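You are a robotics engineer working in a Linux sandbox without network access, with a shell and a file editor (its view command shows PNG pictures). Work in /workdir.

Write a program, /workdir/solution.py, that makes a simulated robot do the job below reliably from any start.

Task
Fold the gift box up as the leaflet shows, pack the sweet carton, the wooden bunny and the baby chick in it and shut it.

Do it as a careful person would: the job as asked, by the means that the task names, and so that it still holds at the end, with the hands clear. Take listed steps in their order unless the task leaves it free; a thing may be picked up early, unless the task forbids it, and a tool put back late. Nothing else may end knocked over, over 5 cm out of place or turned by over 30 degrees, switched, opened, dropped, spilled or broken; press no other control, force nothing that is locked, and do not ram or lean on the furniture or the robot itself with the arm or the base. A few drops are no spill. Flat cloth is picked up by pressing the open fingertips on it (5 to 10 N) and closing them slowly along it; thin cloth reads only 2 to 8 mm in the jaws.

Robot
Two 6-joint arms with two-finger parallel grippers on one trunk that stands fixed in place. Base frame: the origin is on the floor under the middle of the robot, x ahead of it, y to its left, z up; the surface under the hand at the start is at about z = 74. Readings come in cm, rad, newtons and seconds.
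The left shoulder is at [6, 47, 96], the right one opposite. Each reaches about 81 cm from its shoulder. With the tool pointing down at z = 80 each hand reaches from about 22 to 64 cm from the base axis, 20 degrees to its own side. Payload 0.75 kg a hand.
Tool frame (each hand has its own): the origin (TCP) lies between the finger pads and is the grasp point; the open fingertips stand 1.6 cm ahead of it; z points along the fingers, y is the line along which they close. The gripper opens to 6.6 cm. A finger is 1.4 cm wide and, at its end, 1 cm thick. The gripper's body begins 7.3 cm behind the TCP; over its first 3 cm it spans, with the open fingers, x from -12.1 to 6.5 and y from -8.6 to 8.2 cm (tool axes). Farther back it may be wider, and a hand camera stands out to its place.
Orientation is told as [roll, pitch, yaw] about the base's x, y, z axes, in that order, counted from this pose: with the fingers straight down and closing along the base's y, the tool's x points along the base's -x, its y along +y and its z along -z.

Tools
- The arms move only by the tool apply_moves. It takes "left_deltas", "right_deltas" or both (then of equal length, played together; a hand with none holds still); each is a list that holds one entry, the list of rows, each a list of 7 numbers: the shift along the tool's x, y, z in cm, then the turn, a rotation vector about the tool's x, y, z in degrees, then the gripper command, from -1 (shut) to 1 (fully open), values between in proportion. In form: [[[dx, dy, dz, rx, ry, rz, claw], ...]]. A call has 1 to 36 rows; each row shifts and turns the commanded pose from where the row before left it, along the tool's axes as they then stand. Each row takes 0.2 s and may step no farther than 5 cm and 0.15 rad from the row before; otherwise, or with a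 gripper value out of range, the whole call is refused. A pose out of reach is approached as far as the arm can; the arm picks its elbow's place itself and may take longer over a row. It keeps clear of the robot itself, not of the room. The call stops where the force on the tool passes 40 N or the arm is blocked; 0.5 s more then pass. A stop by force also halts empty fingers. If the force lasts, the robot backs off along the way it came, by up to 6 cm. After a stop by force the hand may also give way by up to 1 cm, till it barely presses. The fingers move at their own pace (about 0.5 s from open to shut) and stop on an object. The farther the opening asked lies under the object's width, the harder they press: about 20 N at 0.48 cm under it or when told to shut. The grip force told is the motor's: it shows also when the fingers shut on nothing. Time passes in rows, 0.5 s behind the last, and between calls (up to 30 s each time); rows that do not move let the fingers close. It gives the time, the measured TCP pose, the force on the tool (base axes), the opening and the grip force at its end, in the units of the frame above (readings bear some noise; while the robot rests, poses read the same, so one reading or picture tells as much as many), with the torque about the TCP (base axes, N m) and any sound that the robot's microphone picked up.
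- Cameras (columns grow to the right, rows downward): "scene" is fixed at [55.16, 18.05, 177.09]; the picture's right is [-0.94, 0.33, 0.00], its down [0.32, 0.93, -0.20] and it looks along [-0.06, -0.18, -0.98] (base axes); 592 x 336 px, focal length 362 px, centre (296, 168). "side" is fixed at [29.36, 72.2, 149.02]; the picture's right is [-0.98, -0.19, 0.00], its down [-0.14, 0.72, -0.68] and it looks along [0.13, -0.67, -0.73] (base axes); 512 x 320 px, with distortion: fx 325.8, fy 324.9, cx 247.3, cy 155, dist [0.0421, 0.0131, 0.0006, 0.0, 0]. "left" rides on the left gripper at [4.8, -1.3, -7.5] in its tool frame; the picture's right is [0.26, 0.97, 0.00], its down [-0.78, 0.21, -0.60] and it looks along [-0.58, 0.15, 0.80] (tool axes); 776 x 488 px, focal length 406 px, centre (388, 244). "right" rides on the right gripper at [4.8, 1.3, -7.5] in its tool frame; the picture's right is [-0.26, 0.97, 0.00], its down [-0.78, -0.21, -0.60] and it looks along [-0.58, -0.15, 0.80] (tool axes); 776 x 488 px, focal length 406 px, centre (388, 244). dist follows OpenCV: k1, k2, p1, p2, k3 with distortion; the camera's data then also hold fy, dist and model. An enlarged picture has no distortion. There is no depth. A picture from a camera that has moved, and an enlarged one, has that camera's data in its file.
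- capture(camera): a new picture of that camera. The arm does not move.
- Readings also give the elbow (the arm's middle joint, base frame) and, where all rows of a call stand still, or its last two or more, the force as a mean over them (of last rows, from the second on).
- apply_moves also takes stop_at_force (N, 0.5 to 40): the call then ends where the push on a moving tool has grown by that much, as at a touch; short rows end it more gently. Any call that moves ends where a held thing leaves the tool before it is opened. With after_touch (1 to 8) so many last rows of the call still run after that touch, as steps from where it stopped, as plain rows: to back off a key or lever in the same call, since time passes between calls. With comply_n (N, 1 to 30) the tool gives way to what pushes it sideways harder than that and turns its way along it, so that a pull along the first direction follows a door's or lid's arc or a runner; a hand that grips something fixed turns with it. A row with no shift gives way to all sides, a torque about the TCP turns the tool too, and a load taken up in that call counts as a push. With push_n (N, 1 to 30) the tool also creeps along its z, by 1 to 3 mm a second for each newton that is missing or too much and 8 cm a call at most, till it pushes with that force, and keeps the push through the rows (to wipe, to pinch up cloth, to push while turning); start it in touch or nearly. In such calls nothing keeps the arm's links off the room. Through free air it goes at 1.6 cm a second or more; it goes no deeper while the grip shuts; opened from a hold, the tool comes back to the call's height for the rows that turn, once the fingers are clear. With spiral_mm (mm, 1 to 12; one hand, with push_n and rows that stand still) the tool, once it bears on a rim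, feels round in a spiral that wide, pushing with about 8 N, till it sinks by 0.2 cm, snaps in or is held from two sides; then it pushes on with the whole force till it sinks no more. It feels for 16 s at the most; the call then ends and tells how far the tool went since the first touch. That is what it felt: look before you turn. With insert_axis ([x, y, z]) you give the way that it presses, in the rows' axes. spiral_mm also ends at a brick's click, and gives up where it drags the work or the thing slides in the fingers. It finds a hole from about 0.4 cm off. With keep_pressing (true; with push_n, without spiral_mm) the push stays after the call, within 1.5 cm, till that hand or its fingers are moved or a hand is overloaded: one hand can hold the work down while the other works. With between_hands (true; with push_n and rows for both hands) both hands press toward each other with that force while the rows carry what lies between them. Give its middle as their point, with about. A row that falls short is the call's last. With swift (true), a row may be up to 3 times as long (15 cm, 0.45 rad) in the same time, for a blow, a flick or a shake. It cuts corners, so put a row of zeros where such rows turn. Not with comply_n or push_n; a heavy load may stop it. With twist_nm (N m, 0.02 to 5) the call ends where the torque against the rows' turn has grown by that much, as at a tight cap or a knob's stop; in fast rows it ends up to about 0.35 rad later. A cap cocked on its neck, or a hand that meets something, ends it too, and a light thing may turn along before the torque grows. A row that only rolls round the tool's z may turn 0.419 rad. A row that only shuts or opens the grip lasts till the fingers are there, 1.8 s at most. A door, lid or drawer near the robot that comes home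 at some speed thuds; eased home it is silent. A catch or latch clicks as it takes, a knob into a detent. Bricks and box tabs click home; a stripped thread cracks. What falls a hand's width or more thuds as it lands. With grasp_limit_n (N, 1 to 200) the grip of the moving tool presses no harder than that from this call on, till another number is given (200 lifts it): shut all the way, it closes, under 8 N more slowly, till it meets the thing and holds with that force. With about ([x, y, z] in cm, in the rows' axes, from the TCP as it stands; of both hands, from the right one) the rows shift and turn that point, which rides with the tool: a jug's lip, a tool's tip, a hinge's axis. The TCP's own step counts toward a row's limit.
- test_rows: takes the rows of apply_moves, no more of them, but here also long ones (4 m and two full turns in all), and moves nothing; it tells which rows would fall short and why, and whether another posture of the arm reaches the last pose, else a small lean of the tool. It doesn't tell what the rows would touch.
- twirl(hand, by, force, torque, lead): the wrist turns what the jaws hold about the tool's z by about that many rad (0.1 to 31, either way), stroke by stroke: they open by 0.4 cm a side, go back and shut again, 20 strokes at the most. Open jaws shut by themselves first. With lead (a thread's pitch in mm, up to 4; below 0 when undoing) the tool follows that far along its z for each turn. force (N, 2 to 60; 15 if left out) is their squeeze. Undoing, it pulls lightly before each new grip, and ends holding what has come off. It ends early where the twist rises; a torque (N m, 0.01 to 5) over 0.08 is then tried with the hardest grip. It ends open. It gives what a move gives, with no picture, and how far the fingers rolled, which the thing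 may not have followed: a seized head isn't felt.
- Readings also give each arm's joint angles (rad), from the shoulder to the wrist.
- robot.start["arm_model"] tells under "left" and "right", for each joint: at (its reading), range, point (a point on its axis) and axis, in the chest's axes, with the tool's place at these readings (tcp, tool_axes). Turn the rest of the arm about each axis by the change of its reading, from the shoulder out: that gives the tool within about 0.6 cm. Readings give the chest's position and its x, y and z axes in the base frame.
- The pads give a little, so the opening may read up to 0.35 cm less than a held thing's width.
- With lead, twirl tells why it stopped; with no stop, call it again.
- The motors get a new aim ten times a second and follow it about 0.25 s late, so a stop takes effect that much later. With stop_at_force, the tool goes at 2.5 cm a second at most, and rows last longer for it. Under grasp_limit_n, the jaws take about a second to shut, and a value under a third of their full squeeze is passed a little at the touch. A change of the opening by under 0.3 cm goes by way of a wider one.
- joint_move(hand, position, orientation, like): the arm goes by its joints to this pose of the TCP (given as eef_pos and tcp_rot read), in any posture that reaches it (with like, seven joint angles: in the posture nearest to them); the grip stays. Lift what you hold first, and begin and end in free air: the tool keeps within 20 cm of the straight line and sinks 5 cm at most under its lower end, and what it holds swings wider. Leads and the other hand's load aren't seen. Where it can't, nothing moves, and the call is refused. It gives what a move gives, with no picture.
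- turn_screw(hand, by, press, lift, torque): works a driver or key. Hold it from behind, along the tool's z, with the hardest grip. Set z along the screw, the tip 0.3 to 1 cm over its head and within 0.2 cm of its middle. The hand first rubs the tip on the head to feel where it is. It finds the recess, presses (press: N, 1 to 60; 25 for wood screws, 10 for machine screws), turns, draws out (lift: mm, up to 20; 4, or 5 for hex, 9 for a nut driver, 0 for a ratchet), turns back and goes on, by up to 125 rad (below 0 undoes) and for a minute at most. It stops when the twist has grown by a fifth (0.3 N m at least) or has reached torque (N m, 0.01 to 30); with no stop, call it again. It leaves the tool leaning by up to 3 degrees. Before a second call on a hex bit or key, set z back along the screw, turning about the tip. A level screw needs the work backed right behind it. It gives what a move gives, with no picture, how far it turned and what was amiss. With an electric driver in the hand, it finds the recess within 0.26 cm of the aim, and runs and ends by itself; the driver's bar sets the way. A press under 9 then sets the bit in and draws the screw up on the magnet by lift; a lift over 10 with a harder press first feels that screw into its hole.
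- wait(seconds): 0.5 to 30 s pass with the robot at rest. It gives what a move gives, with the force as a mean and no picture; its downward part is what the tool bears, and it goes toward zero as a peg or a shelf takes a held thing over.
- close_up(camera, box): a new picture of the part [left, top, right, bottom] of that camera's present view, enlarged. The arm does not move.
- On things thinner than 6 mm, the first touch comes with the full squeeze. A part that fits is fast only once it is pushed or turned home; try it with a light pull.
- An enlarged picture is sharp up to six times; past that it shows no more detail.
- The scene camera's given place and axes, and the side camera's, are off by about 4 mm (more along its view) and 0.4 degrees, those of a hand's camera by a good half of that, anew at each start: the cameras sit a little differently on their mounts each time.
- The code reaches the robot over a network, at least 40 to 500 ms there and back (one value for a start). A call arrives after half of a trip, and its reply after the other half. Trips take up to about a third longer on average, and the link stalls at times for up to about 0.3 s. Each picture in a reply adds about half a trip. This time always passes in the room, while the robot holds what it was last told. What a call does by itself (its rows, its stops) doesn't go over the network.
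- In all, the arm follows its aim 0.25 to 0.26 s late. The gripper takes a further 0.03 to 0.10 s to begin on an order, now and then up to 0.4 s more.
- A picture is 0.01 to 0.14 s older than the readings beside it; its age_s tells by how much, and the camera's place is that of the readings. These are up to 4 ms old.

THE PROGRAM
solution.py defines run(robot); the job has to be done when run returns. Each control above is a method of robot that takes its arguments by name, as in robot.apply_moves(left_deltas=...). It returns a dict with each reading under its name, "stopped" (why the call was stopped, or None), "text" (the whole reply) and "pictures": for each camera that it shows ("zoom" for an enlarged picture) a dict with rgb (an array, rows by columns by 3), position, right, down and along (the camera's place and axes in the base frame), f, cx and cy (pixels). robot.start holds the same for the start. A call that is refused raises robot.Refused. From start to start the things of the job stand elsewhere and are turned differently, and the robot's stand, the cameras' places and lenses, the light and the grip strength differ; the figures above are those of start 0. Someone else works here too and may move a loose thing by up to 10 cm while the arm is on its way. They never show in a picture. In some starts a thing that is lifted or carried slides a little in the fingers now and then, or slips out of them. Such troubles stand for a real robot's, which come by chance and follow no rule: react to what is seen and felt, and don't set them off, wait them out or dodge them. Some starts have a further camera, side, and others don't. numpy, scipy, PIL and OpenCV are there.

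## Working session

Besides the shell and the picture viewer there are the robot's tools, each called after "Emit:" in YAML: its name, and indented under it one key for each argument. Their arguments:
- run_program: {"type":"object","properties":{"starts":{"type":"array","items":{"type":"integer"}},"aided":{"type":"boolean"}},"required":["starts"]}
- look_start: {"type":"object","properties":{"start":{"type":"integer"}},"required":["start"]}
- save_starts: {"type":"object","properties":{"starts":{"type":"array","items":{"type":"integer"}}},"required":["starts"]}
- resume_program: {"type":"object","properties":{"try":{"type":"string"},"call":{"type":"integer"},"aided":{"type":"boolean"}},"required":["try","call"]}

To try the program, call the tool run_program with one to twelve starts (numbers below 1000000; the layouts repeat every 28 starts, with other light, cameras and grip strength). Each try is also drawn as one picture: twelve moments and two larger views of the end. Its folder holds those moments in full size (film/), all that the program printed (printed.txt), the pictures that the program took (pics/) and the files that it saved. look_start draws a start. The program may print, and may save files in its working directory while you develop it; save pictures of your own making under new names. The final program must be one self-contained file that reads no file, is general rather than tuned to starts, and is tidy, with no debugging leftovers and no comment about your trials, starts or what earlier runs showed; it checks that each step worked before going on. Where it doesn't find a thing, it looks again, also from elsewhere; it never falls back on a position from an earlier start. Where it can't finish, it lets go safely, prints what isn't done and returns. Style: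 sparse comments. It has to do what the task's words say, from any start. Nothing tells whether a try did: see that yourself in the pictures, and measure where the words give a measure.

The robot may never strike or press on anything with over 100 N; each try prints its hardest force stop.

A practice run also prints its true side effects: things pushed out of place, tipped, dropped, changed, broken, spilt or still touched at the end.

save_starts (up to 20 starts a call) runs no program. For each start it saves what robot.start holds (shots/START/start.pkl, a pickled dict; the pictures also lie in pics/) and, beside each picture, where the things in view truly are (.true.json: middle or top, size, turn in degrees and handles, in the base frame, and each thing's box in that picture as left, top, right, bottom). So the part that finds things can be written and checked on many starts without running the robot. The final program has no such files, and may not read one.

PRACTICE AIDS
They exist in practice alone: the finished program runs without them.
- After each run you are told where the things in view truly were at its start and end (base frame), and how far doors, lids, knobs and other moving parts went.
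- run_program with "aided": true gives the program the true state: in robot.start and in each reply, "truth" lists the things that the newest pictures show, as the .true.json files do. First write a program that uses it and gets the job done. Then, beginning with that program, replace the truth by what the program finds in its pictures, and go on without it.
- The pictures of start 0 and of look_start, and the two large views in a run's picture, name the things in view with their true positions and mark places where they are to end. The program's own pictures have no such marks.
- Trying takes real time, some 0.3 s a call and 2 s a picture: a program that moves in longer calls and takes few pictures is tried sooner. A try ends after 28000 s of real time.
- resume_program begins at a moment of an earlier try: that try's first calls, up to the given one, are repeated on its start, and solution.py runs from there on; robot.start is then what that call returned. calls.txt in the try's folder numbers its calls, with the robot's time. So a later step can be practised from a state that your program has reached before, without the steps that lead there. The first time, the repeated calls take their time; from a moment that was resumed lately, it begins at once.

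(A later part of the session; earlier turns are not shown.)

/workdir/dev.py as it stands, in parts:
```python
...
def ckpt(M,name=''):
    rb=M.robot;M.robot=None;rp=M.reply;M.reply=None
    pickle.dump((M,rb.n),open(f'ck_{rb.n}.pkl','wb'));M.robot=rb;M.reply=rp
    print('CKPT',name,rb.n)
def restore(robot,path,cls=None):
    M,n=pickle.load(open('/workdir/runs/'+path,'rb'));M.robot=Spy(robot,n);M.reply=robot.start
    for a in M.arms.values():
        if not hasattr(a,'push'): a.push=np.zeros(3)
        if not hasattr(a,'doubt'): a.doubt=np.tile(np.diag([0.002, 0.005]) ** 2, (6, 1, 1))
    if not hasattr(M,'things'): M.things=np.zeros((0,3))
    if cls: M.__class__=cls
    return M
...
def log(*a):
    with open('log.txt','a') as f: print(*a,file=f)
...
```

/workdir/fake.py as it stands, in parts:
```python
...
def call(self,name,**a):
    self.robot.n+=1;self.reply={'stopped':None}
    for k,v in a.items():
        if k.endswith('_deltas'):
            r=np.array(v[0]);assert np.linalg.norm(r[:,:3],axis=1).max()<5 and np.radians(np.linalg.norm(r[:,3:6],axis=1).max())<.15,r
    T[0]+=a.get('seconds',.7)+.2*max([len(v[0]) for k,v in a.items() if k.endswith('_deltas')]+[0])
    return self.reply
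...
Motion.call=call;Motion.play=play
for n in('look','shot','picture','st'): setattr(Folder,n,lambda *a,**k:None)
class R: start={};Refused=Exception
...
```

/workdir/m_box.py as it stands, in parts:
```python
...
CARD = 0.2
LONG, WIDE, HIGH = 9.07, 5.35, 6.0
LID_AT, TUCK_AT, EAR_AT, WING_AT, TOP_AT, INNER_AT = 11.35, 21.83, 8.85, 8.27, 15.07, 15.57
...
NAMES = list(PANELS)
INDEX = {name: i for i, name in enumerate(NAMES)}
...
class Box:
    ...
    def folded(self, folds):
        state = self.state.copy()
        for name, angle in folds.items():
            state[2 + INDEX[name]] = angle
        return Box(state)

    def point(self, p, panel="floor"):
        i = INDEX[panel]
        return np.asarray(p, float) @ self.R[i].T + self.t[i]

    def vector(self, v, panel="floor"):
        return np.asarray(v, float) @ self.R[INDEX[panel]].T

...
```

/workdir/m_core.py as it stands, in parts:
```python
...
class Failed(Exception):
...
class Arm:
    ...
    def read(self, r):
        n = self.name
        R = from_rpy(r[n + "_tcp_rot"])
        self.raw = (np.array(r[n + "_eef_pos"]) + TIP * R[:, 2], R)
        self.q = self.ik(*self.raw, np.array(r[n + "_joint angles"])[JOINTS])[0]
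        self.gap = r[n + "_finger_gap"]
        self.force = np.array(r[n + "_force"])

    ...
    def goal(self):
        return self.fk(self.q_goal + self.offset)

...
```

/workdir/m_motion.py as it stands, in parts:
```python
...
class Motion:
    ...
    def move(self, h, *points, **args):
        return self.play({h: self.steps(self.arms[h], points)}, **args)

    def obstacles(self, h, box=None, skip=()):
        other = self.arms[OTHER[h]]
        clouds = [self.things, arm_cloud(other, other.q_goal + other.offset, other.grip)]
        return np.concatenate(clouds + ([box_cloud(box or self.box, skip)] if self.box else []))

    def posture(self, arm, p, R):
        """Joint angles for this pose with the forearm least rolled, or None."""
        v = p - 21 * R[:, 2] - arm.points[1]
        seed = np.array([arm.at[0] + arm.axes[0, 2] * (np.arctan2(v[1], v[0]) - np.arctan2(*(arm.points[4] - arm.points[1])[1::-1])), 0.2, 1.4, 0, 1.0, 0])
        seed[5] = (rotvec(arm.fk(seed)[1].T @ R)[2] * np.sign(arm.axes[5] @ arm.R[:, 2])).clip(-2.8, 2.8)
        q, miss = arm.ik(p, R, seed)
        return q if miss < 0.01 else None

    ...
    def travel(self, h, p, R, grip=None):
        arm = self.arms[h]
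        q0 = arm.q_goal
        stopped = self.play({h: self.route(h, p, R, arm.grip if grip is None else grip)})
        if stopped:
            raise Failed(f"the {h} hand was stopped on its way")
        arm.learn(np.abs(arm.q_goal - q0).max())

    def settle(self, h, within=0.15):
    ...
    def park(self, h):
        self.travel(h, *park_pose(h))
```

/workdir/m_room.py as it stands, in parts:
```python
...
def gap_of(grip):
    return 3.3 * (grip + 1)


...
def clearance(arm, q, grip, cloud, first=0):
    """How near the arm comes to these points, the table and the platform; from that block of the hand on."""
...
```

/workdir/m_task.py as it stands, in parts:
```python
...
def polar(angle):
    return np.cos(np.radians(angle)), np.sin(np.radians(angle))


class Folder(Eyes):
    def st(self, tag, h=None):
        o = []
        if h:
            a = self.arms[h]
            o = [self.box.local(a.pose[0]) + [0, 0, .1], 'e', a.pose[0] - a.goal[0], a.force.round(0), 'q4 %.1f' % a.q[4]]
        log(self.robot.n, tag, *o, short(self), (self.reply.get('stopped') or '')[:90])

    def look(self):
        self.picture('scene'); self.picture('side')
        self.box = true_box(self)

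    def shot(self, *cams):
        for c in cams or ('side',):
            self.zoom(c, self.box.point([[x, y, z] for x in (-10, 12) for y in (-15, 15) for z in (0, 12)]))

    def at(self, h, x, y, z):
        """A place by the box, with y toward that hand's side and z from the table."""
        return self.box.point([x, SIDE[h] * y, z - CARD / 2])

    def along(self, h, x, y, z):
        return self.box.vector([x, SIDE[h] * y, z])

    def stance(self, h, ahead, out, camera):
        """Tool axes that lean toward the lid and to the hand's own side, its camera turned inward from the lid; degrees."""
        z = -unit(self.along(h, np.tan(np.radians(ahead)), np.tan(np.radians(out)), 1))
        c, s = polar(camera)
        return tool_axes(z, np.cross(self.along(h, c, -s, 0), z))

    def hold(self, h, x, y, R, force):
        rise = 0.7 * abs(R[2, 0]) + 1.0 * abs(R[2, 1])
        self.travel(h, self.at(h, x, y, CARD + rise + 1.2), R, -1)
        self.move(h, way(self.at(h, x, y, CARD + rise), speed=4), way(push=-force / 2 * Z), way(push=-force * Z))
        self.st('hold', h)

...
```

```bash
cd /workdir
python - <<'E'
s=open('m_task.py').read()
a=s.index("    def hold(")
s=s[:a]+'''    def choose(self, h, options, plan):
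        """The earliest option that keeps well clear. plan gives its waypoints, each with the box as it then stands."""
        arm, best, clouds = self.arms[h], (-np.inf, None, None), {}
        for n, option in enumerate(options):
            if best[0] > 1.5 - 0.02 * n:
                break
            room, q = 1.5, None
            for (p, R, grip, *_), box, touched in plan(*option):
                q, miss = (self.posture(arm, p, R), 0) if q is None else arm.ik(p, R, q)
                if q is None or miss > 0.01 or np.minimum(q - arm.limits[:, 0], arm.limits[:, 1] - q).min() < 0.12 or q[2] < 0.42:
                    room = -np.inf
                    break
                key = (box.state.tobytes(), touched)
                if key not in clouds:
                    clouds[key] = self.obstacles(h, box, touched), self.obstacles(h, box)
                room = min(room, clearance(arm, q, grip, clouds[key][0], 2), clearance(arm, q, grip, clouds[key][1], 6), 0.9 + 2 * abs(q[4]))
                if room - 0.02 * n < best[0]:
                    break
            if room - 0.02 * n > best[0]:
                best = (room - 0.02 * n, room, option)
        if best[0] == -np.inf or best[1] < -0.4:
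            raise Failed(f"the {h} hand finds no room to work")
        log('   chose', h, best[2], round(best[1], 1))
        return best[2]

    def hold(self, h, spots, stances, force, grip=-1, boxes=()):
        """Presses the blank on the table, clear of the box as it will stand meanwhile."""
        def pose(spot, stance):
            R = self.stance(h, *stance)
            return self.at(h, *spot, CARD) + Z * (0.7 * abs(R[2, 0]) + (1.0 + gap_of(grip) / 2) * abs(R[2, 1])), R
        flat = tuple(name for name in NAMES if self.box.R[INDEX[name]][2, 2] > 0.98)
        p, R = pose(*self.choose(h, [(spot, stance) for stance in stances for spot in spots],
                                 lambda *o: [(way(*pose(*o), grip), box, flat if box is self.box else ("floor",)) for box in (self.box, *boxes)]))
        self.travel(h, p + 1.2 * Z, R, grip)
        self.move(h, way(p, speed=4), way(push=-force / 2 * Z), way(push=-force * Z))
        self.st('hold', h)

    def hold_flap(self, h, force, boxes=()):
        self.hold(h, [(0, 18), (0, 19.5)], [(0, out, camera) for out, camera in ((17, -90), (35, 90), (25, -90), (25, 90), (45, 90), (10, -90))], force, 1, boxes)

    def unhold(self, h):
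        self.move(h, way(), way(self.arms[h].goal[0] + 1.5 * Z, speed=6))

    def catch_edge(self, h, edge, inward, R):
        """Sets the shut fingertips on the table beside an edge. Gives their offset from the edge when they bear on it."""
        arm = self.arms[h]
        offset = -inward * (0.7 * abs(R[:, 0] @ inward) + 1.0 * abs(R[:, 1] @ inward)) + Z * (0.7 * abs(R[2, 0]) + 1.0 * abs(R[2, 1]))
        spot = edge + offset - 0.6 * inward
        self.travel(h, spot + 1.0 * Z, R, -1)
        self.settle(h)
        self.move(h, way(spot, speed=3), way(push=-5 * Z))
        self.st('down', h)
        offset[2] = arm.pose[0][2] - TABLE
        self.move(h, way(edge + offset, push=4 * inward - 1.5 * Z, speed=1.5), way(push=4 * inward))
        self.st('caught', h)
        return offset

    def lift_back(self, h):
        g = OTHER[h]
        self.hold(g, [(3, 0), (3, 3), (1, 3)], [(ahead, out, 30) for out in (20, 30, 40) for ahead in (-25, -35)], 20, boxes=[self.box.folded({"back": 60, "lid": 11})])
        inward = self.along(h, 0, -1, 0)
        R = self.stance(h, -5, -6, 0)
        offset = self.catch_edge(h, self.at(h, 23.8, 7.84, 0), inward, R)
        def arc(angles, speed):
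            return [way(self.at(h, WIDE + 18.45 * c, 7.84, 18.45 * s) + offset, push=4 * inward, speed=speed) for c, s in map(polar, angles)]
        self.move(h, *arc((0.5, 1, 2, 3, 5), 2)); self.st('5', h)
        self.move(h, *arc(range(10, 66, 5), 8)); self.st('65', h)
        self.call('wait', seconds=4)
        self.move(h, *arc(range(60, 39, -5), 10), way(), way(arc([40], 0)[0][0] - 3 * inward, speed=5)); self.st('off', h)
        self.unhold(g)

    def bend_back(self, h, angle):
        g = OTHER[h]
        self.hold_flap(g, 12, [self.box.folded({"back": a, "lid": 9}) for a in (60, 90, 120, angle)])
        start = self.box["back"] - 12
        def spot(a, y):
            c, s = polar(a)
            return self.at(h, WIDE + 18.6 * c + 0.9 * s, y, 18.6 * s - 0.9 * c)
        def plan(*stance):
            R = self.stance(h, *stance)
            return [(way(spot(start, 11), R, -1), self.box, ())] + [(way(spot(a + 6, 5.6), R, -1), self.box.folded({"back": a, "lid": 9}), ("tuck", "lid")) for a in (60, 90, 120, angle)]
        R = self.stance(h, *self.choose(h, [(ahead, out, camera) for camera in (0, 30, 90) for out in (35, 25) for ahead in (0, 10, -10)], plan))
        self.travel(h, spot(start, 11), R, -1)
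        angles = np.linspace(start, angle + 6, 16)
        self.move(h, way(spot(start, 6.8), speed=8), *[way(spot(a, 5.6), speed=12) for a in angles[1:]]); self.st('over', h)
        self.call('wait', seconds=8); self.st('held', h); self.shot()
        self.move(h, *[way(spot(a, 5.6), speed=12) for a in np.linspace(angle, 75, 8)], way(spot(72, 11))); self.st('off', h)

    def over_arc(self, h, R, a):
        """Where the fingertips stand when they bear on the front wall at this fold."""
        c, s = polar(a)
        r, high = (5.98, min(5.98 * s, 4.9)) if a < 90 else (4.9, 4.9 * s)
        forward = self.box.vector(X)
        half = 0.7 * R[:, 0] * np.sign(R[:, 0] @ forward)
        return self.at(h, -WIDE - r * c - 0.1 * s, 4.5, high + 0.1 * (1 - c)) - half

    def fold_front(self, h, angle):
        forward = self.box.vector(X)
        lean = lambda a: self.stance(h, np.interp(a, (50, 130), (6, -12)), 0, 180)
        offset = self.catch_edge(h, self.at(h, -11.33, 4.5, 0), forward, lean(0))
        error = (self.at(h, -11.33, 4.5, 0) + offset - self.over_arc(h, lean(0), 0)) * Z
        def arc(angles, speed):
            return [way(self.over_arc(h, lean(a), a) + error, lean(a), push=np.interp(a, (45, 75), (4, 0)) * (polar(a)[0] * forward - polar(a)[1] * Z), speed=speed) for a in angles]
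        self.move(h, *arc((1.5, 3, 6, 10, 15), 2)); self.st('15', h)
        self.move(h, *arc(np.linspace(22, angle, 17), 5)); self.st('over', h)
        self.call('wait', seconds=8); self.st('held', h); self.shot()
        self.move(h, *arc(np.linspace(angle, 90, 6), 8), way(self.at(h, -7.5, 4.5, 5)), way(self.at(h, -7.5, 4.5, 8))); self.st('off', h)

    def fold_ear(self, h, wall, angle):
        name, d = f"{h} {wall} ear", 1 if wall == "back" else -1
        def spot(R, a):
            box = self.box.folded({name: a})
            n = -box.vector(Z, name)
            return box.point([d * 7.8, SIDE[h] * (EAR_AT + 3.7), 0], name) + n * (0.1 + 0.7 * abs(R[:, 0] @ n) + 1.0 * abs(R[:, 1] @ n))
        start = self.box[name] - 25
        def plan(*stance):
            R = self.stance(h, *stance)
            return [(way(spot(R, start), R, -1), self.box, ())] + [(way(spot(R, a), R, -1), self.box.folded({name: a}), (name,)) for a in np.linspace(start + 25, angle, 5)]
        stances = [(0, 10, 180), (-10, 10, 180), (-10, 20, 180), (-10, 0, 180), (-20, 20, 90), (-20, 30, 90), (-30, 20, 30)] if d < 0 else []
        stances += [(ahead, out, camera) for out in (35, 45, 25) for ahead in (-30, -20, -40) for camera in (90, 135, 180, 45)]
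        R = self.stance(h, *self.choose(h, stances, plan))
        self.travel(h, spot(R, start), R, -1)
        self.move(h, *[way(spot(R, a), speed=6) for a in np.linspace(start, angle, 16)[1:]]); self.st('over', h)
        self.call('wait', seconds=8); self.st('held', h); self.shot()
        self.move(h, *[way(spot(R, a), speed=8) for a in np.linspace(angle, 65, 7)[1:]]); self.st('off', h)
'''
s=s.replace("    def look(self):","    def look(self, **guess):")
open('m_task.py','w').write(s)
s=open('fake.py').read()
s=s.replace("for n in('look','shot'","def look(self,**g): self.box=self.box.folded({k.replace('_',' '):v for k,v in g.items()})\nFolder.look=look;m_task.log=print\nfor n in('shot'")
open('fake.py','w').write(s)
E
cat > solution.py <<'E'
import sys; sys.path.insert(0,'/workdir')
from m_task import *
@wrap
def run(robot,H):
    M=H['M']=restore(robot,'007_start5/ck_28.pkl',Folder)
    M.look()
    M.lift_back('left');M.look(back=30)
    M.bend_back('left',143);M.look(back=86);ckpt(M)
    M.fold_front('left',147);M.look(front=88);ckpt(M)
    M.fold_ear('left','front',155);M.look(left_front_ear=92)
    M.fold_ear('left','back',155);M.look(left_back_ear=92);ckpt(M)
    M.unhold('right');M.hold_flap('left',12)
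    M.fold_ear('right','front',155);M.look(right_front_ear=92)
    M.fold_ear('right','back',155);M.look(right_back_ear=92)
    M.unhold('left');M.park('left');M.park('right');M.look();M.shot('side','scene')
E
time python fake.py
```

```text
   chose right ((3, 0), (-25, 20, 30)) 1.5
29 r 21 clr 3.1 q4 0.57..1.36 dq 0.09 [ 1.1  0.9  1.2 -0.3  0.6  0.8] [ 3.  -0.   1.7]
30 r 4 clr 1.9 q4 0.55..0.56 dq 0.01 [ 1.1  0.9  1.2 -0.3  0.6  0.9] [ 3.  -0.   0.5]
31 l 16 clr 3.3 q4 1.35..1.43 dq 0.13 [ 0.6  1.2  0.6 -0.2  1.3  0.7] [23.8  9.4  1.1]
32 l 3 clr 2.3 q4 1.34..1.34 dq 0.01 [ 0.6  1.2  0.6 -0.2  1.3  0.7] [23.8  9.4  0.1]
33 l 4 clr 2.3 q4 1.35..1.37 dq 0.02 [ 0.6  1.2  0.6 -0.2  1.4  0.7] [23.8  8.8  0.1]
34 l 6 clr 2.5 q4 1.37..1.39 dq 0.01 [ 0.6  1.2  0.6 -0.2  1.4  0.7] [23.7  8.8  1.7]
35 l 24 clr 4.7 q4 1.40..1.43 dq 0.03 [ 0.7  0.6  1.2 -0.2  1.4  0.8] [13.1  8.8 16.8]
37 l 9 clr 4.8 q4 1.35..1.43 dq 0.06 [ 0.6  0.8  1.  -0.2  1.3  0.7] [19.5 11.8 11.9]
38 r 3 clr 1.9 q4 0.55..0.58 dq 0.02 [ 1.1  0.9  1.2 -0.3  0.6  0.8] [ 3. -0.  2.]
   chose right ((0, 19.5), (0, 17, -90)) 1.5
39 r 25 clr 3.6 q4 0.61..0.75 dq 0.07 [0.7 0.6 1.8 0.4 0.6 2. ] [  0.  -19.5   1.5]
40 r 4 clr 2.4 q4 0.58..0.59 dq 0.01 [0.7 0.6 1.8 0.5 0.6 2. ] [ -0.  -19.5   0.3]
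   chose left (0, 35, 0) 1.5
41 l 13 clr 5.0 q4 0.98..1.52 dq 0.12 [ 0.3  0.9  1.2  0.6  1.  -0. ] [23.3 11.   4.8]
42 l 33 clr 3.8 q4 0.39..1.00 dq 0.10 [ 0.9  0.1  2.3  1.   0.4 -0. ] [-10.1   5.6  10.3]
44 l 18 clr 5.0 q4 0.44..0.96 dq 0.08 [0.4 0.3 1.7 0.6 1.  0.1] [12.  11.  17.3]
CKPT  44
46 l 37 clr 2.7 q4 0.77..1.28 dq 0.09 [ 1.1  0.5  1.9  0.1  0.8 -2.1] [-12.6   4.5   1. ]
47 l 3 clr 1.8 q4 0.74..0.75 dq 0.01 [ 1.1  0.5  1.9  0.1  0.7 -2.1] [-12.6   4.5  -0. ]
48 l 3 clr 1.8 q4 0.75..0.75 dq 0.01 [ 1.1  0.6  1.9  0.1  0.7 -2.1] [-12.    4.5  -0. ]
49 l 7 clr 2.0 q4 0.75..0.79 dq 0.01 [ 1.1  0.5  1.9  0.1  0.8 -2.1] [-11.8   4.5   1.5]
50 l 17 clr 1.4 q4 0.71..0.89 dq 0.05 [ 1.   0.5  1.8 -0.4  0.7 -1.8] [-2.   4.5  2.6]
52 l 9 clr 1.4 q4 0.71..0.90 dq 0.07 [ 1.1  0.4  1.8 -0.1  0.9 -2. ] [-7.5  4.5  7.9]
CKPT  52
   chose left (0, 10, 180) 0.8
53 l 9 clr 3.3 q4 0.46..1.07 dq 0.16 [ 0.9  0.3  2.2  0.2  0.4 -2.4] [-8.  11.7  2.4]
54 l 15 clr 3.3 q4 0.46..0.61 dq 0.04 [ 0.9  0.5  1.9  0.1  0.6 -2.3] [-2.8  6.   2.5]
56 l 6 clr 3.5 q4 0.54..0.61 dq 0.04 [ 0.8  0.4  2.1  0.2  0.5 -2.5] [-2.6 11.6  2.5]
Traceback (most recent call last):
  File "/workdir/dev.py", line 42, in run
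    try: f(robot,H)
         ~^^^^^^^^^
  File "/workdir/solution.py", line 11, in run
    M.fold_ear('left','back',155);M.look(left_back_ear=92);ckpt(M)
    ~~~~~~~~~~^^^^^^^^^^^^^^^^^^^
  File "/workdir/m_task.py", line 158, in fold_ear
    R = self.stance(h, *self.choose(h, stances, plan))
                        ~~~~~~~~~~~^^^^^^^^^^^^^^^^^^
  File "/workdir/m_task.py", line 59, in choose
    raise Failed(f"the {h} hand finds no room to work")
m_core.Failed: the left hand finds no room to work

CKPT end 56
time [102.60000000000001]
real	0m5.593s
user	0m5.154s
sys	0m0.371s
```

```bash
cd /workdir && ls && wc -l m_*.py dev.py fake.py solution.py && cat m_core.py m_box.py
```

```text
__pycache__
cal1.pkl
cal1.py
cal2.py
cal3.py
cal4.py
col.py
dev.py
fake.py
geo.py
lay.py
lg
lib0.py
m_box.py
m_cal.py
m_core.py
m_motion.py
m_room.py
m_task.py
m_vision.py
pics
runs
shots
solution.py
start0
t1.py
trk.py
v
  132 m_box.py
  110 m_cal.py
  135 m_core.py
  150 m_motion.py
   66 m_room.py
  162 m_task.py
  141 m_vision.py
   72 dev.py
   26 fake.py
   15 solution.py
 1009 total
import cv2
import numpy as np
from scipy.ndimage import map_coordinates
from scipy.optimize import least_squares
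from scipy.spatial.transform import Rotation

TABLE = 74.0
HANDS = ("left", "right")
TIP = 1.6  # fingertips ahead of the TCP
X, Y, Z = np.eye(3)
DOWN = np.diag([-1.0, 1.0, -1.0])
JOINTS = [0, 1, 3, 4, 5, 6]
LAG = np.array([4.4, 11.4, 8.7, 5.0, 3.3, 6.5]) / 1000  # joint friction, as the angle by which a joint trails
GIVE = np.array([12.0, 3.5, 5.0, 40.0, 9.0, 40.0]) / 1000  # rad for each N m
SAG = np.array([0.0, 1.8, 2.8, 0.0, 0.8, 0.0]) / 1000


class Failed(Exception):
    pass


def unit(v):
    v = np.asarray(v, float)
    return v / np.linalg.norm(v, axis=-1, keepdims=True)


def rot(v):
    return cv2.Rodrigues(np.asarray(v, float))[0]


def turn(axis, degrees):
    return rot(np.asarray(axis, float) * np.radians(degrees))


def rotvec(R):
    return Rotation.from_matrix(R).as_rotvec()


def from_rpy(rpy):
    return Rotation.from_euler("xyz", rpy).as_matrix() @ DOWN


def tool_axes(along, closing):
    z = unit(along)
    y = unit(np.asarray(closing, float) - z * (z @ closing))
    return np.column_stack([np.cross(y, z), y, z])


class Arm:
    """Kinematics of one arm. True poses are those of the fingertips, with the joints' offsets added."""

    def __init__(self, name, start):
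        m = start["arm_model"][name]
        chest = np.array([0.0, 0.0, round(start["chest position"][2], 1)])
        self.name = name
        self.at = np.array(m["at"])[JOINTS]
        self.points = np.array(m["point"])[JOINTS] + chest
        self.axes = unit(np.array(m["axis"])[JOINTS])
        self.limits = np.array(m["range"])[JOINTS]
        self.R = Rotation.from_matrix(np.array(m["tool_axes"]).T).as_matrix()
        self.tip = np.array(m["tcp"]) + chest + TIP * self.R[:, 2]
        self.offset = np.zeros(6)
        self.lag, self.sag = LAG.copy(), SAG.copy()
        self.doubt = np.tile(np.diag([0.002, 0.005]) ** 2, (6, 1, 1))
        self.grip = 1.0
        self.read(start)
        self.reset()
        cam = start["pictures"][name]
        axes = self.raw[1].T @ np.column_stack([cam["right"], cam["down"], cam["along"]])
        self.told_mount = np.array([4.8, -1.3 if name == "left" else 1.3, -7.5 - TIP]), Rotation.from_matrix(axes).as_matrix()
        self.mount = self.told_mount

    def read(self, r):
        n = self.name
        R = from_rpy(r[n + "_tcp_rot"])
        self.raw = (np.array(r[n + "_eef_pos"]) + TIP * R[:, 2], R)
        self.q = self.ik(*self.raw, np.array(r[n + "_joint angles"])[JOINTS])[0]
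        self.gap = r[n + "_finger_gap"]
        self.force = np.array(r[n + "_force"])

    def reset(self):
        self.sent = self.raw
        self.lead = np.zeros(6)
        self.q_goal = self.q.copy()
        self.push = np.zeros(3)

    def learn(self, travel):
        """Corrects each joint's lag and sag by where a move through free air has left it."""
        miss = np.clip(self.q - self.q_goal, -0.015, 0.015)
        for j in range(6) if abs(self.q[4]) > 0.35 else (0, 1, 2, 4):
            self.doubt[j, 1, 1] += (0.004 * min(travel, 1.0)) ** 2
            h = np.array([-self.lead[j] / self.lag[j], 1.0])
            gain = self.doubt[j] @ h / (h @ self.doubt[j] @ h + 0.002 ** 2)
            self.lag[j] = max(self.lag[j] + gain[0] * miss[j], 0.001)
            self.sag[j] += gain[1] * miss[j]
            self.doubt[j] -= np.outer(gain, h @ self.doubt[j])

    def give(self, q, force):
        p, _, P, A = self.chain(q)
        return GIVE * (np.cross(A, p - P) @ force) / 100

    def chain(self, q):
        R, t, P, A = np.eye(3), np.zeros(3), np.empty((6, 3)), np.empty((6, 3))
        for i in range(6):
            P[i], A[i] = R @ self.points[i] + t, R @ self.axes[i]
            R = R @ rot(self.axes[i] * (q[i] - self.at[i]))
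            t = P[i] - R @ self.points[i]
        return R @ self.tip + t, R @ self.R, P, A

    def fk(self, q):
        return self.chain(q)[:2]

    def ik(self, p, R, q):
        q = np.array(q, float)
        for _ in range(25):
            p0, R0, P, A = self.chain(q)
            e = np.r_[p - p0, 20 * cv2.Rodrigues(R @ R0.T)[0].ravel()]
            if np.abs(e).max() < 2e-3:
                break
            J = np.vstack([np.cross(A, p0 - P).T, 20 * A.T])
            d = J.T @ np.linalg.solve(J @ J.T + 0.05 * np.eye(6), e)
            q = np.clip(q + d * min(1.0, 0.4 / np.abs(d).max()), *self.limits.T)
        return q, np.abs(e).max()

    @property
    def pose(self):
        return self.fk(self.q + self.offset)

    @property
    def goal(self):
        return self.fk(self.q_goal + self.offset)

    def camera(self, q=None):
        p, R = self.fk((self.q if q is None else q) + self.offset)
        return p + R @ self.mount[0], R @ self.mount[1]
from m_core import *

# ---------------------------------------------------------------- the box
# Box frame: origin under the middle of the floor, x toward the lid, y to the left; z = 0 is the card's mid-plane.
CARD = 0.2
LONG, WIDE, HIGH = 9.07, 5.35, 6.0
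LID_AT, TUCK_AT, EAR_AT, WING_AT, TOP_AT, INNER_AT = 11.35, 21.83, 8.85, 8.27, 15.07, 15.57


def mirrored(half):
    return half + [(x, -y) for x, y in half[::-1]]


def box_panels():
    """name: (parent, point on the crease, its axis, outline in the flat blank)"""
    panels = {
        "floor": (None, (0, 0), Z, mirrored([(WIDE, LONG), (-WIDE, LONG)])),
        "front": ("floor", (-WIDE, 0), Y, mirrored([(-10.24, 0.2), (-10.55, 0.8), (-11.33, 1.1), (-11.33, EAR_AT), (-WIDE, EAR_AT)])),
        "back": ("floor", (WIDE, 0), -Y, mirrored([(LID_AT, EAR_AT), (WIDE, EAR_AT)])),
        "lid": ("back", (LID_AT, 0), -Y, mirrored([(TUCK_AT, WING_AT), (LID_AT, WING_AT)])),
        "tuck": ("lid", (TUCK_AT, 0), -Y, mirrored([(27.26, 5.62), (27.1, 6.48), (26.62, 7.18), (25.92, 7.66), (25.06, 7.84), (TUCK_AT, 7.84)])),
    }
    ear = [(11.17, EAR_AT), (11.0, 11.32), (9.57, 13.78), (5.97, 13.78), (5.58, 13.42), (5.58, EAR_AT)]
    wing = [(21.34, WING_AT), (19.49, 13.44), (15.94, 13.44), (14.63, 12.55), (13.51, 11.65), (12.62, 10.76), (12.03, 9.87), (11.7, 9.0), (11.58, WING_AT)]
    sides = [
        ("front ear", "front", EAR_AT, [(-x, y) for x, y in ear]),
        ("back ear", "back", EAR_AT, ear),
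        ("wing", "lid", WING_AT, wing),
        ("outer", "floor", LONG, [(5.44, LONG), (5.44, TOP_AT), (-5.44, TOP_AT), (-5.44, LONG)]),
        ("top", "outer", TOP_AT, [(5.1, TOP_AT), (5.1, INNER_AT), (-5.1, INNER_AT), (-5.1, TOP_AT)]),
        ("inner", "top", INNER_AT, [(5.1, INNER_AT), (4.85, 21.38), (3.9, 21.38), (3.7, 21.58), (1.95, 21.58), (1.75, 21.38), (-1.75, 21.38),
                                    (-1.95, 21.58), (-3.7, 21.58), (-3.9, 21.38), (-4.85, 21.38), (-5.1, INNER_AT)]),
    ]
    for side, s in zip(HANDS, (1, -1)):
        for name, parent, at, outline in sides:
            parent = parent if parent in panels else f"{side} {parent}"
            panels[f"{side} {name}"] = (parent, (0, s * at), s * X, [(x, s * y) for x, y in outline])
    return panels


PANELS = box_panels()
NAMES = list(PANELS)
INDEX = {name: i for i, name in enumerate(NAMES)}
GRID = 20  # cells a cm in the map of the flat blank


def flat_map():
    labels = np.full((44 * GRID, 48 * GRID), -1, np.int32)
    for i, (_, _, _, outline) in enumerate(PANELS.values()):
        corners = ((np.array(outline) + [14, 24]) * GRID - 0.5)[:, ::-1]
        cv2.fillPoly(labels, [np.round(corners * 16).astype(np.int32)], i, shift=4)
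    return labels


LABELS = flat_map()


def label_at(x, y):
    i = np.clip(((x + 14) * GRID).astype(int), 0, LABELS.shape[0] - 1)
    j = np.clip(((y + 24) * GRID).astype(int), 0, LABELS.shape[1] - 1)
    return LABELS[i, j]


def edge_samples(step=0.45):
    """Points along the panels' edges: panel, place, direction and outward normal, in the flat blank."""
    out = []
    for i, (_, _, _, outline) in enumerate(PANELS.values()):
        poly = np.c_[outline, np.zeros(len(outline))]
        sign = np.sign(np.cross(poly, np.roll(poly, -1, 0))[:, 2].sum())
        for a, b in zip(poly, np.roll(poly, -1, 0)):
            length = np.linalg.norm(b - a)
            n = int((length - 0.4) / step)
            for s in 0.2 + (np.arange(n) + 0.5) / max(n, 1) * (length - 0.4):
                t = (b - a) / length
                out.append((i, a + s * t, t, sign * np.cross(t, Z)))
    return [np.array(column) for column in zip(*out)]


EDGE_PANEL, EDGE_AT, EDGE_ALONG, EDGE_OUT = edge_samples()


class Box:
    """state: x, y, yaw, then the fold of each crease; angles in degrees."""

    def __init__(self, state):
        self.state = np.array(state, float)
        n = len(NAMES)
        self.R, self.t = np.empty((n, 3, 3)), np.empty((n, 3))
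        self.R[0], self.t[0] = turn(Z, state[2]), [state[0], state[1], TABLE + CARD / 2]
        for i in range(1, n):
            parent, at, axis, _ = PANELS[NAMES[i]]
            k, at = INDEX[parent], np.array([*at, 0.0])
            self.R[i] = self.R[k] @ turn(axis, state[2 + i])
            self.t[i] = self.t[k] + (self.R[k] - self.R[i]) @ at

    def __getitem__(self, name):
        return self.state[2 + INDEX[name]]

    def folded(self, folds):
        state = self.state.copy()
        for name, angle in folds.items():
            state[2 + INDEX[name]] = angle
        return Box(state)

    def point(self, p, panel="floor"):
        i = INDEX[panel]
        return np.asarray(p, float) @ self.R[i].T + self.t[i]

    def vector(self, v, panel="floor"):
        return np.asarray(v, float) @ self.R[INDEX[panel]].T

    def local(self, p, panel="floor"):
        i = INDEX[panel]
        return (np.asarray(p, float) - self.t[i]) @ self.R[i]

    def edges(self, k, lift):
        R = self.R[EDGE_PANEL[k]]
        return np.einsum("nij,nj->ni", R, EDGE_AT[k]) + R[:, :, 2] * lift[:, None] + self.t[EDGE_PANEL[k]]

    def cast(self, origin, rays, panels=None):
        """The first panel that each ray meets (-1 for none) and how far along the ray it lies."""
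        label, depth = np.full(len(rays), -1), np.full(len(rays), np.inf)
        for i in range(len(NAMES)) if panels is None else panels:
            o, d = (origin - self.t[i]) @ self.R[i], rays @ self.R[i]
            s = np.clip(-o[2] / (d[:, 2] + 1e-12), -1e4, 1e4)
            hit = (label_at(o[0] + s * d[:, 0], o[1] + s * d[:, 1]) == i) & (s > 0) & (s < depth)
            label[hit], depth[hit] = i, s[hit]
        return label, depth


def flat_box(x, y, yaw):
    return Box(np.r_[x, y, yaw, np.zeros(len(NAMES) - 1)])
```

```bash
cd /workdir && cat m_room.py m_motion.py
```

```text
from m_box import *

# ---------------------------------------------------------------- clearance
PLATFORM_EDGE, PLATFORM_TOP = 17.0, 83.0


def gap_of(grip):
    return 3.3 * (grip + 1)


def grip_of(gap):
    return gap / 3.3 - 1


def hand_blocks(grip):
    """The gripper as blocks in the frame of its fingertips: middles and half sizes. The first two are the tips."""
    g = gap_of(grip) / 2
    fingers = [(0.7, 1.0, 0, 2.5), (1.5, 1.6, 2.5, 4.5), (2.3, 2.5, 4.5, 7), (2.9, 2.5, 7, 9)]
    spans = [(-w, w, *sorted((s * g, s * (g + t))), near, far) for w, t, near, far in fingers for s in (1, -1)]
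    spans += [(-3, 3, -8.6, 8.6, 8.9, 12), (3, 6.5, -3, 3, 8.5, 11.5), (-12.3, -3, -2.8, 2.8, 10.5, 16), (-3.2, 3.2, -3.5, 3.5, 12, 24)]
    spans = np.array(spans).reshape(-1, 3, 2) * [[1], [1], [-1]]
    return spans.mean(2), np.abs(spans[:, :, 1] - spans[:, :, 0]) / 2


def block_points(middle, half, step):
    grid = np.stack(np.meshgrid(*[np.linspace(-1, 1, 2 + int(2 * h / step)) for h in half]), -1).reshape(-1, 3)
    return middle + grid[np.abs(grid).max(1) == 1] * half


def panel_points():
    x, y = (a.ravel() for a in np.meshgrid(np.arange(-11, 28, 1.0), np.arange(-21.5, 22, 1.0)))
    label = label_at(x, y)
    return np.r_[label[label >= 0], EDGE_PANEL], np.r_[np.c_[x, y, 0 * x][label >= 0], EDGE_AT]


SPOT_PANEL, SPOT_AT = panel_points()
PLATFORM = np.array([(PLATFORM_EDGE, y, PLATFORM_TOP) for y in np.arange(-70, 70, 1.0)])


def box_cloud(box, skip=()):
    k = ~np.isin(SPOT_PANEL, [INDEX[name] for name in skip])
    return np.einsum("nij,nj->ni", box.R[SPOT_PANEL[k]], SPOT_AT[k]) + box.t[SPOT_PANEL[k]]


def arm_cloud(arm, q, grip):
    p, R, P, _ = arm.chain(q)
    hand = np.concatenate([block_points(m, h, 1.5) for m, h in zip(*hand_blocks(grip))]) @ R.T + p
    along = unit(P[4] - P[2])
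    frame = tool_axes(along, np.cross(along, Z))
    return np.r_[hand, block_points(0, np.array([3, 3.5, 16]), 2.5) @ frame.T + (P[2] + P[4]) / 2]


def clearance(arm, q, grip, cloud, first=0):
    """How near the arm comes to these points, the table and the platform; from that block of the hand on."""
    p, R, P, _ = arm.chain(q)
    middle, half = (a[first:] for a in hand_blocks(grip))
    cloud = np.r_[cloud, PLATFORM]
    local = (cloud - p) @ R
    d = np.abs(local[np.linalg.norm(local + 11 * Z, axis=1) < 18, None] - middle) - half
    near = (np.linalg.norm(np.maximum(d, 0), axis=2) + np.minimum(d.max(2), 0)).min(initial=5.0)
    extent, centre = half @ np.abs(R.T), middle @ R.T + p
    low = centre - extent
    near = min(near, low[:, 2].min() - TABLE, np.maximum(low[:, 0] - PLATFORM_EDGE, low[:, 2] - PLATFORM_TOP).min())
    link = P[4] - P[2]
    t = np.clip((cloud - P[2]) @ link / (link @ link), 0, 1)
    return min(near, np.linalg.norm(cloud - P[2] - t[:, None] * link, axis=1).min() - 4.0)
from m_room import *

# ---------------------------------------------------------------- motion
OTHER = {"left": "right", "right": "left"}
SIDE = {"left": 1, "right": -1}


def way(p=None, R=None, grip=None, push=(0, 0, 0), speed=None):
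    """A waypoint: the fingertips' place, the tool's axes, the grip, the force that the tool is to exert, and cm/s."""
    return p, R, grip, np.asarray(push, float), speed


def park_pose(h):
    return np.array([30, SIDE[h] * 48, 100.0]), turn(Z, -SIDE[h] * 20) @ DOWN


class Motion:
    def __init__(self, robot):
        self.robot = robot
        self.arms = {h: Arm(h, robot.start) for h in HANDS}
        self.reply = robot.start
        self.box = None
        self.things = np.zeros((0, 3))

    def call(self, name, **args):
        r = self.reply = getattr(self.robot, name)(**args)
        if "left_eef_pos" in r:
            for arm in self.arms.values():
                arm.read(r)
        return r

    def steps(self, arm, points, start=None):
        """Cuts waypoints into one step (true joint angles, grip, force) for each row."""
        q, grip, push = start or (arm.q_goal + arm.offset, arm.grip, arm.push)
        a = (*arm.fk(q), grip, push, 15)
        out = []
        for w in points:
            b = [old if new is None else new for old, new in zip(a, way(*w))]
            v = rotvec(b[1] @ a[1].T)
            n = max(1, int(np.ceil(max(np.linalg.norm(b[0] - a[0]) / (0.2 * b[4]), np.linalg.norm(v) / 0.1) - 1e-3)))
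            for t in np.arange(1, n + 1) / n:
                q, miss = arm.ik(a[0] + (b[0] - a[0]) * t, rot(v * t) @ a[1], q)
                if miss > 0.05:
                    raise Failed(f"the {arm.name} hand can't reach {np.round(b[0], 1)}")
                out.append((q, a[2] + (b[2] - a[2]) * t, a[3] + (b[3] - a[3]) * t))
            a = b
        return out

    def rows(self, arm, steps):
        rows, states = [], []
        q0, (p0, R0), lead = arm.q_goal, arm.sent, arm.lead
        for q, grip, push in steps:
            q = q - arm.offset
            lead = np.clip(lead + 5 * (q - q0), -arm.lag, arm.lag)
            p, R = arm.fk(q + lead - arm.sag + arm.give(q, push))
            shift = R0.T @ (p - TIP * R[:, 2] - p0 + TIP * R0[:, 2])
            rows.append([*map(float, shift), *map(float, np.degrees(rotvec(R0.T @ R))), float(np.clip(grip, -1, 1))])
            q0, p0, R0 = q, p, R
            states.append((q, lead, (p, R), grip, push))
        return rows, states

    def play(self, plans, **args):
        """Gives why the move stopped, or None."""
        n = max(map(len, plans.values()))
        plans = {h: self.rows(self.arms[h], s + s[-1:] * (n - len(s))) for h, s in plans.items()}
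        for i in range(0, n, 36):
            r = self.call("apply_moves", **{h + "_deltas": [rows[i:i + 36]] for h, (rows, _) in plans.items()}, **args)
            for h, (_, states) in plans.items():
                arm = self.arms[h]
                arm.q_goal, arm.lead, arm.sent, arm.grip, arm.push = states[min(i + 36, n) - 1]
            if r["stopped"]:
                for arm in self.arms.values():
                    arm.reset()
                return r["stopped"]
        return None

    def move(self, h, *points, **args):
        return self.play({h: self.steps(self.arms[h], points)}, **args)

    def obstacles(self, h, box=None, skip=()):
        other = self.arms[OTHER[h]]
        clouds = [self.things, arm_cloud(other, other.q_goal + other.offset, other.grip)]
        return np.concatenate(clouds + ([box_cloud(box or self.box, skip)] if self.box else []))

    def posture(self, arm, p, R):
        """Joint angles for this pose with the forearm least rolled, or None."""
        v = p - 21 * R[:, 2] - arm.points[1]
        seed = np.array([arm.at[0] + arm.axes[0, 2] * (np.arctan2(v[1], v[0]) - np.arctan2(*(arm.points[4] - arm.points[1])[1::-1])), 0.2, 1.4, 0, 1.0, 0])
        seed[5] = (rotvec(arm.fk(seed)[1].T @ R)[2] * np.sign(arm.axes[5] @ arm.R[:, 2])).clip(-2.8, 2.8)
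        q, miss = arm.ik(p, R, seed)
        return q if miss < 0.01 else None

    def swing(self, arm, q0, q1, grip):
        """Steps from one posture to another, by the joints."""
        t = np.linspace(0, 1, 30)
        poses = [arm.fk(q0 + (q1 - q0) * s) for s in t]
        cost = np.cumsum([0] + [max(np.linalg.norm(b[0] - a[0]) / 4.0, np.linalg.norm(rotvec(b[1] @ a[1].T)) / 0.12, np.abs(q1 - q0).max() / 29 / 0.2)
                                for a, b in zip(poses, poses[1:])]) + 1e-6 * t
        marks = np.r_[np.linspace(0, cost[-1], 2 + int(cost[-1]))[1:-1], np.maximum(cost[-1] - np.array([0.35, 0.08]), cost[-1] * 0.6), cost[-1]]
        return [(q0 + (q1 - q0) * s, grip, np.zeros(3)) for s in np.interp(np.sort(marks), cost, t)]

    def route(self, h, p, R, grip):
        """Steps through free air to that pose, by the first of some detours that keeps clear of everything."""
        arm = self.arms[h]
        cloud = self.obstacles(h)
        q0, q1 = arm.q_goal + arm.offset, self.posture(arm, p, R)
        if q1 is None:
            raise Failed(f"the {h} hand can't reach {np.round(p, 1)}")
        ends = [(q0, *arm.fk(q0)), (q1, p, R)]
        room = [min(clearance(arm, q, grip, cloud), 2.0) - 0.1 for q, _, _ in ends]
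        out = SIDE[h] * Y
        detours = [(0, 0, 0), (0, 0, 6), (6, 0, 0), (5, 0, 8), (10, 0, 0), (0, 10, 6), (5, 0, 16), (6, 14, 12), (6, 22, 16)]
        best = (-np.inf, None)
        for back, aside, up in detours:
            vias = [arm.ik(e - back * A[:, 2] + aside * out + up * Z, A, q)[0] for q, e, A in ends] if back + aside + up else []
            path = [q0, *vias, q1]
            legs = [self.swing(arm, a, b, grip) for a, b in zip(path, path[1:])]
            steps = [s for leg in legs[:-1] for s in leg[:-3] + leg[-1:]] + legs[-1]
            margin = np.inf
            for q, _, _ in steps:
                tip = arm.fk(q)[0]
                need = min(2.0, *(r + 0.25 * np.linalg.norm(tip - e[1]) for r, e in zip(room, ends)))
                margin = min(margin, clearance(arm, q, grip, cloud) - need)
            if margin > best[0]:
                best = (margin, steps)
            if margin > 0:
                break
        if best[0] < -1.2:
            raise Failed(f"the {h} hand has no free way to {np.round(p, 1)}")
        return best[1]

    def travel(self, h, p, R, grip=None):
        arm = self.arms[h]
        q0 = arm.q_goal
        stopped = self.play({h: self.route(h, p, R, arm.grip if grip is None else grip)})
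        if stopped:
            raise Failed(f"the {h} hand was stopped on its way")
        arm.learn(np.abs(arm.q_goal - q0).max())

    def settle(self, h, within=0.15):
        arm = self.arms[h]
        for _ in range(3):
            if np.linalg.norm(arm.pose[0] - arm.goal[0]) < within:
                break
            q, arm.q_goal = arm.q_goal + arm.offset, arm.q.copy()
            self.play({h: [(q, arm.grip, np.zeros(3))]})
            arm.learn(0.7)

    def park(self, h):
        self.travel(h, *park_pose(h))
```

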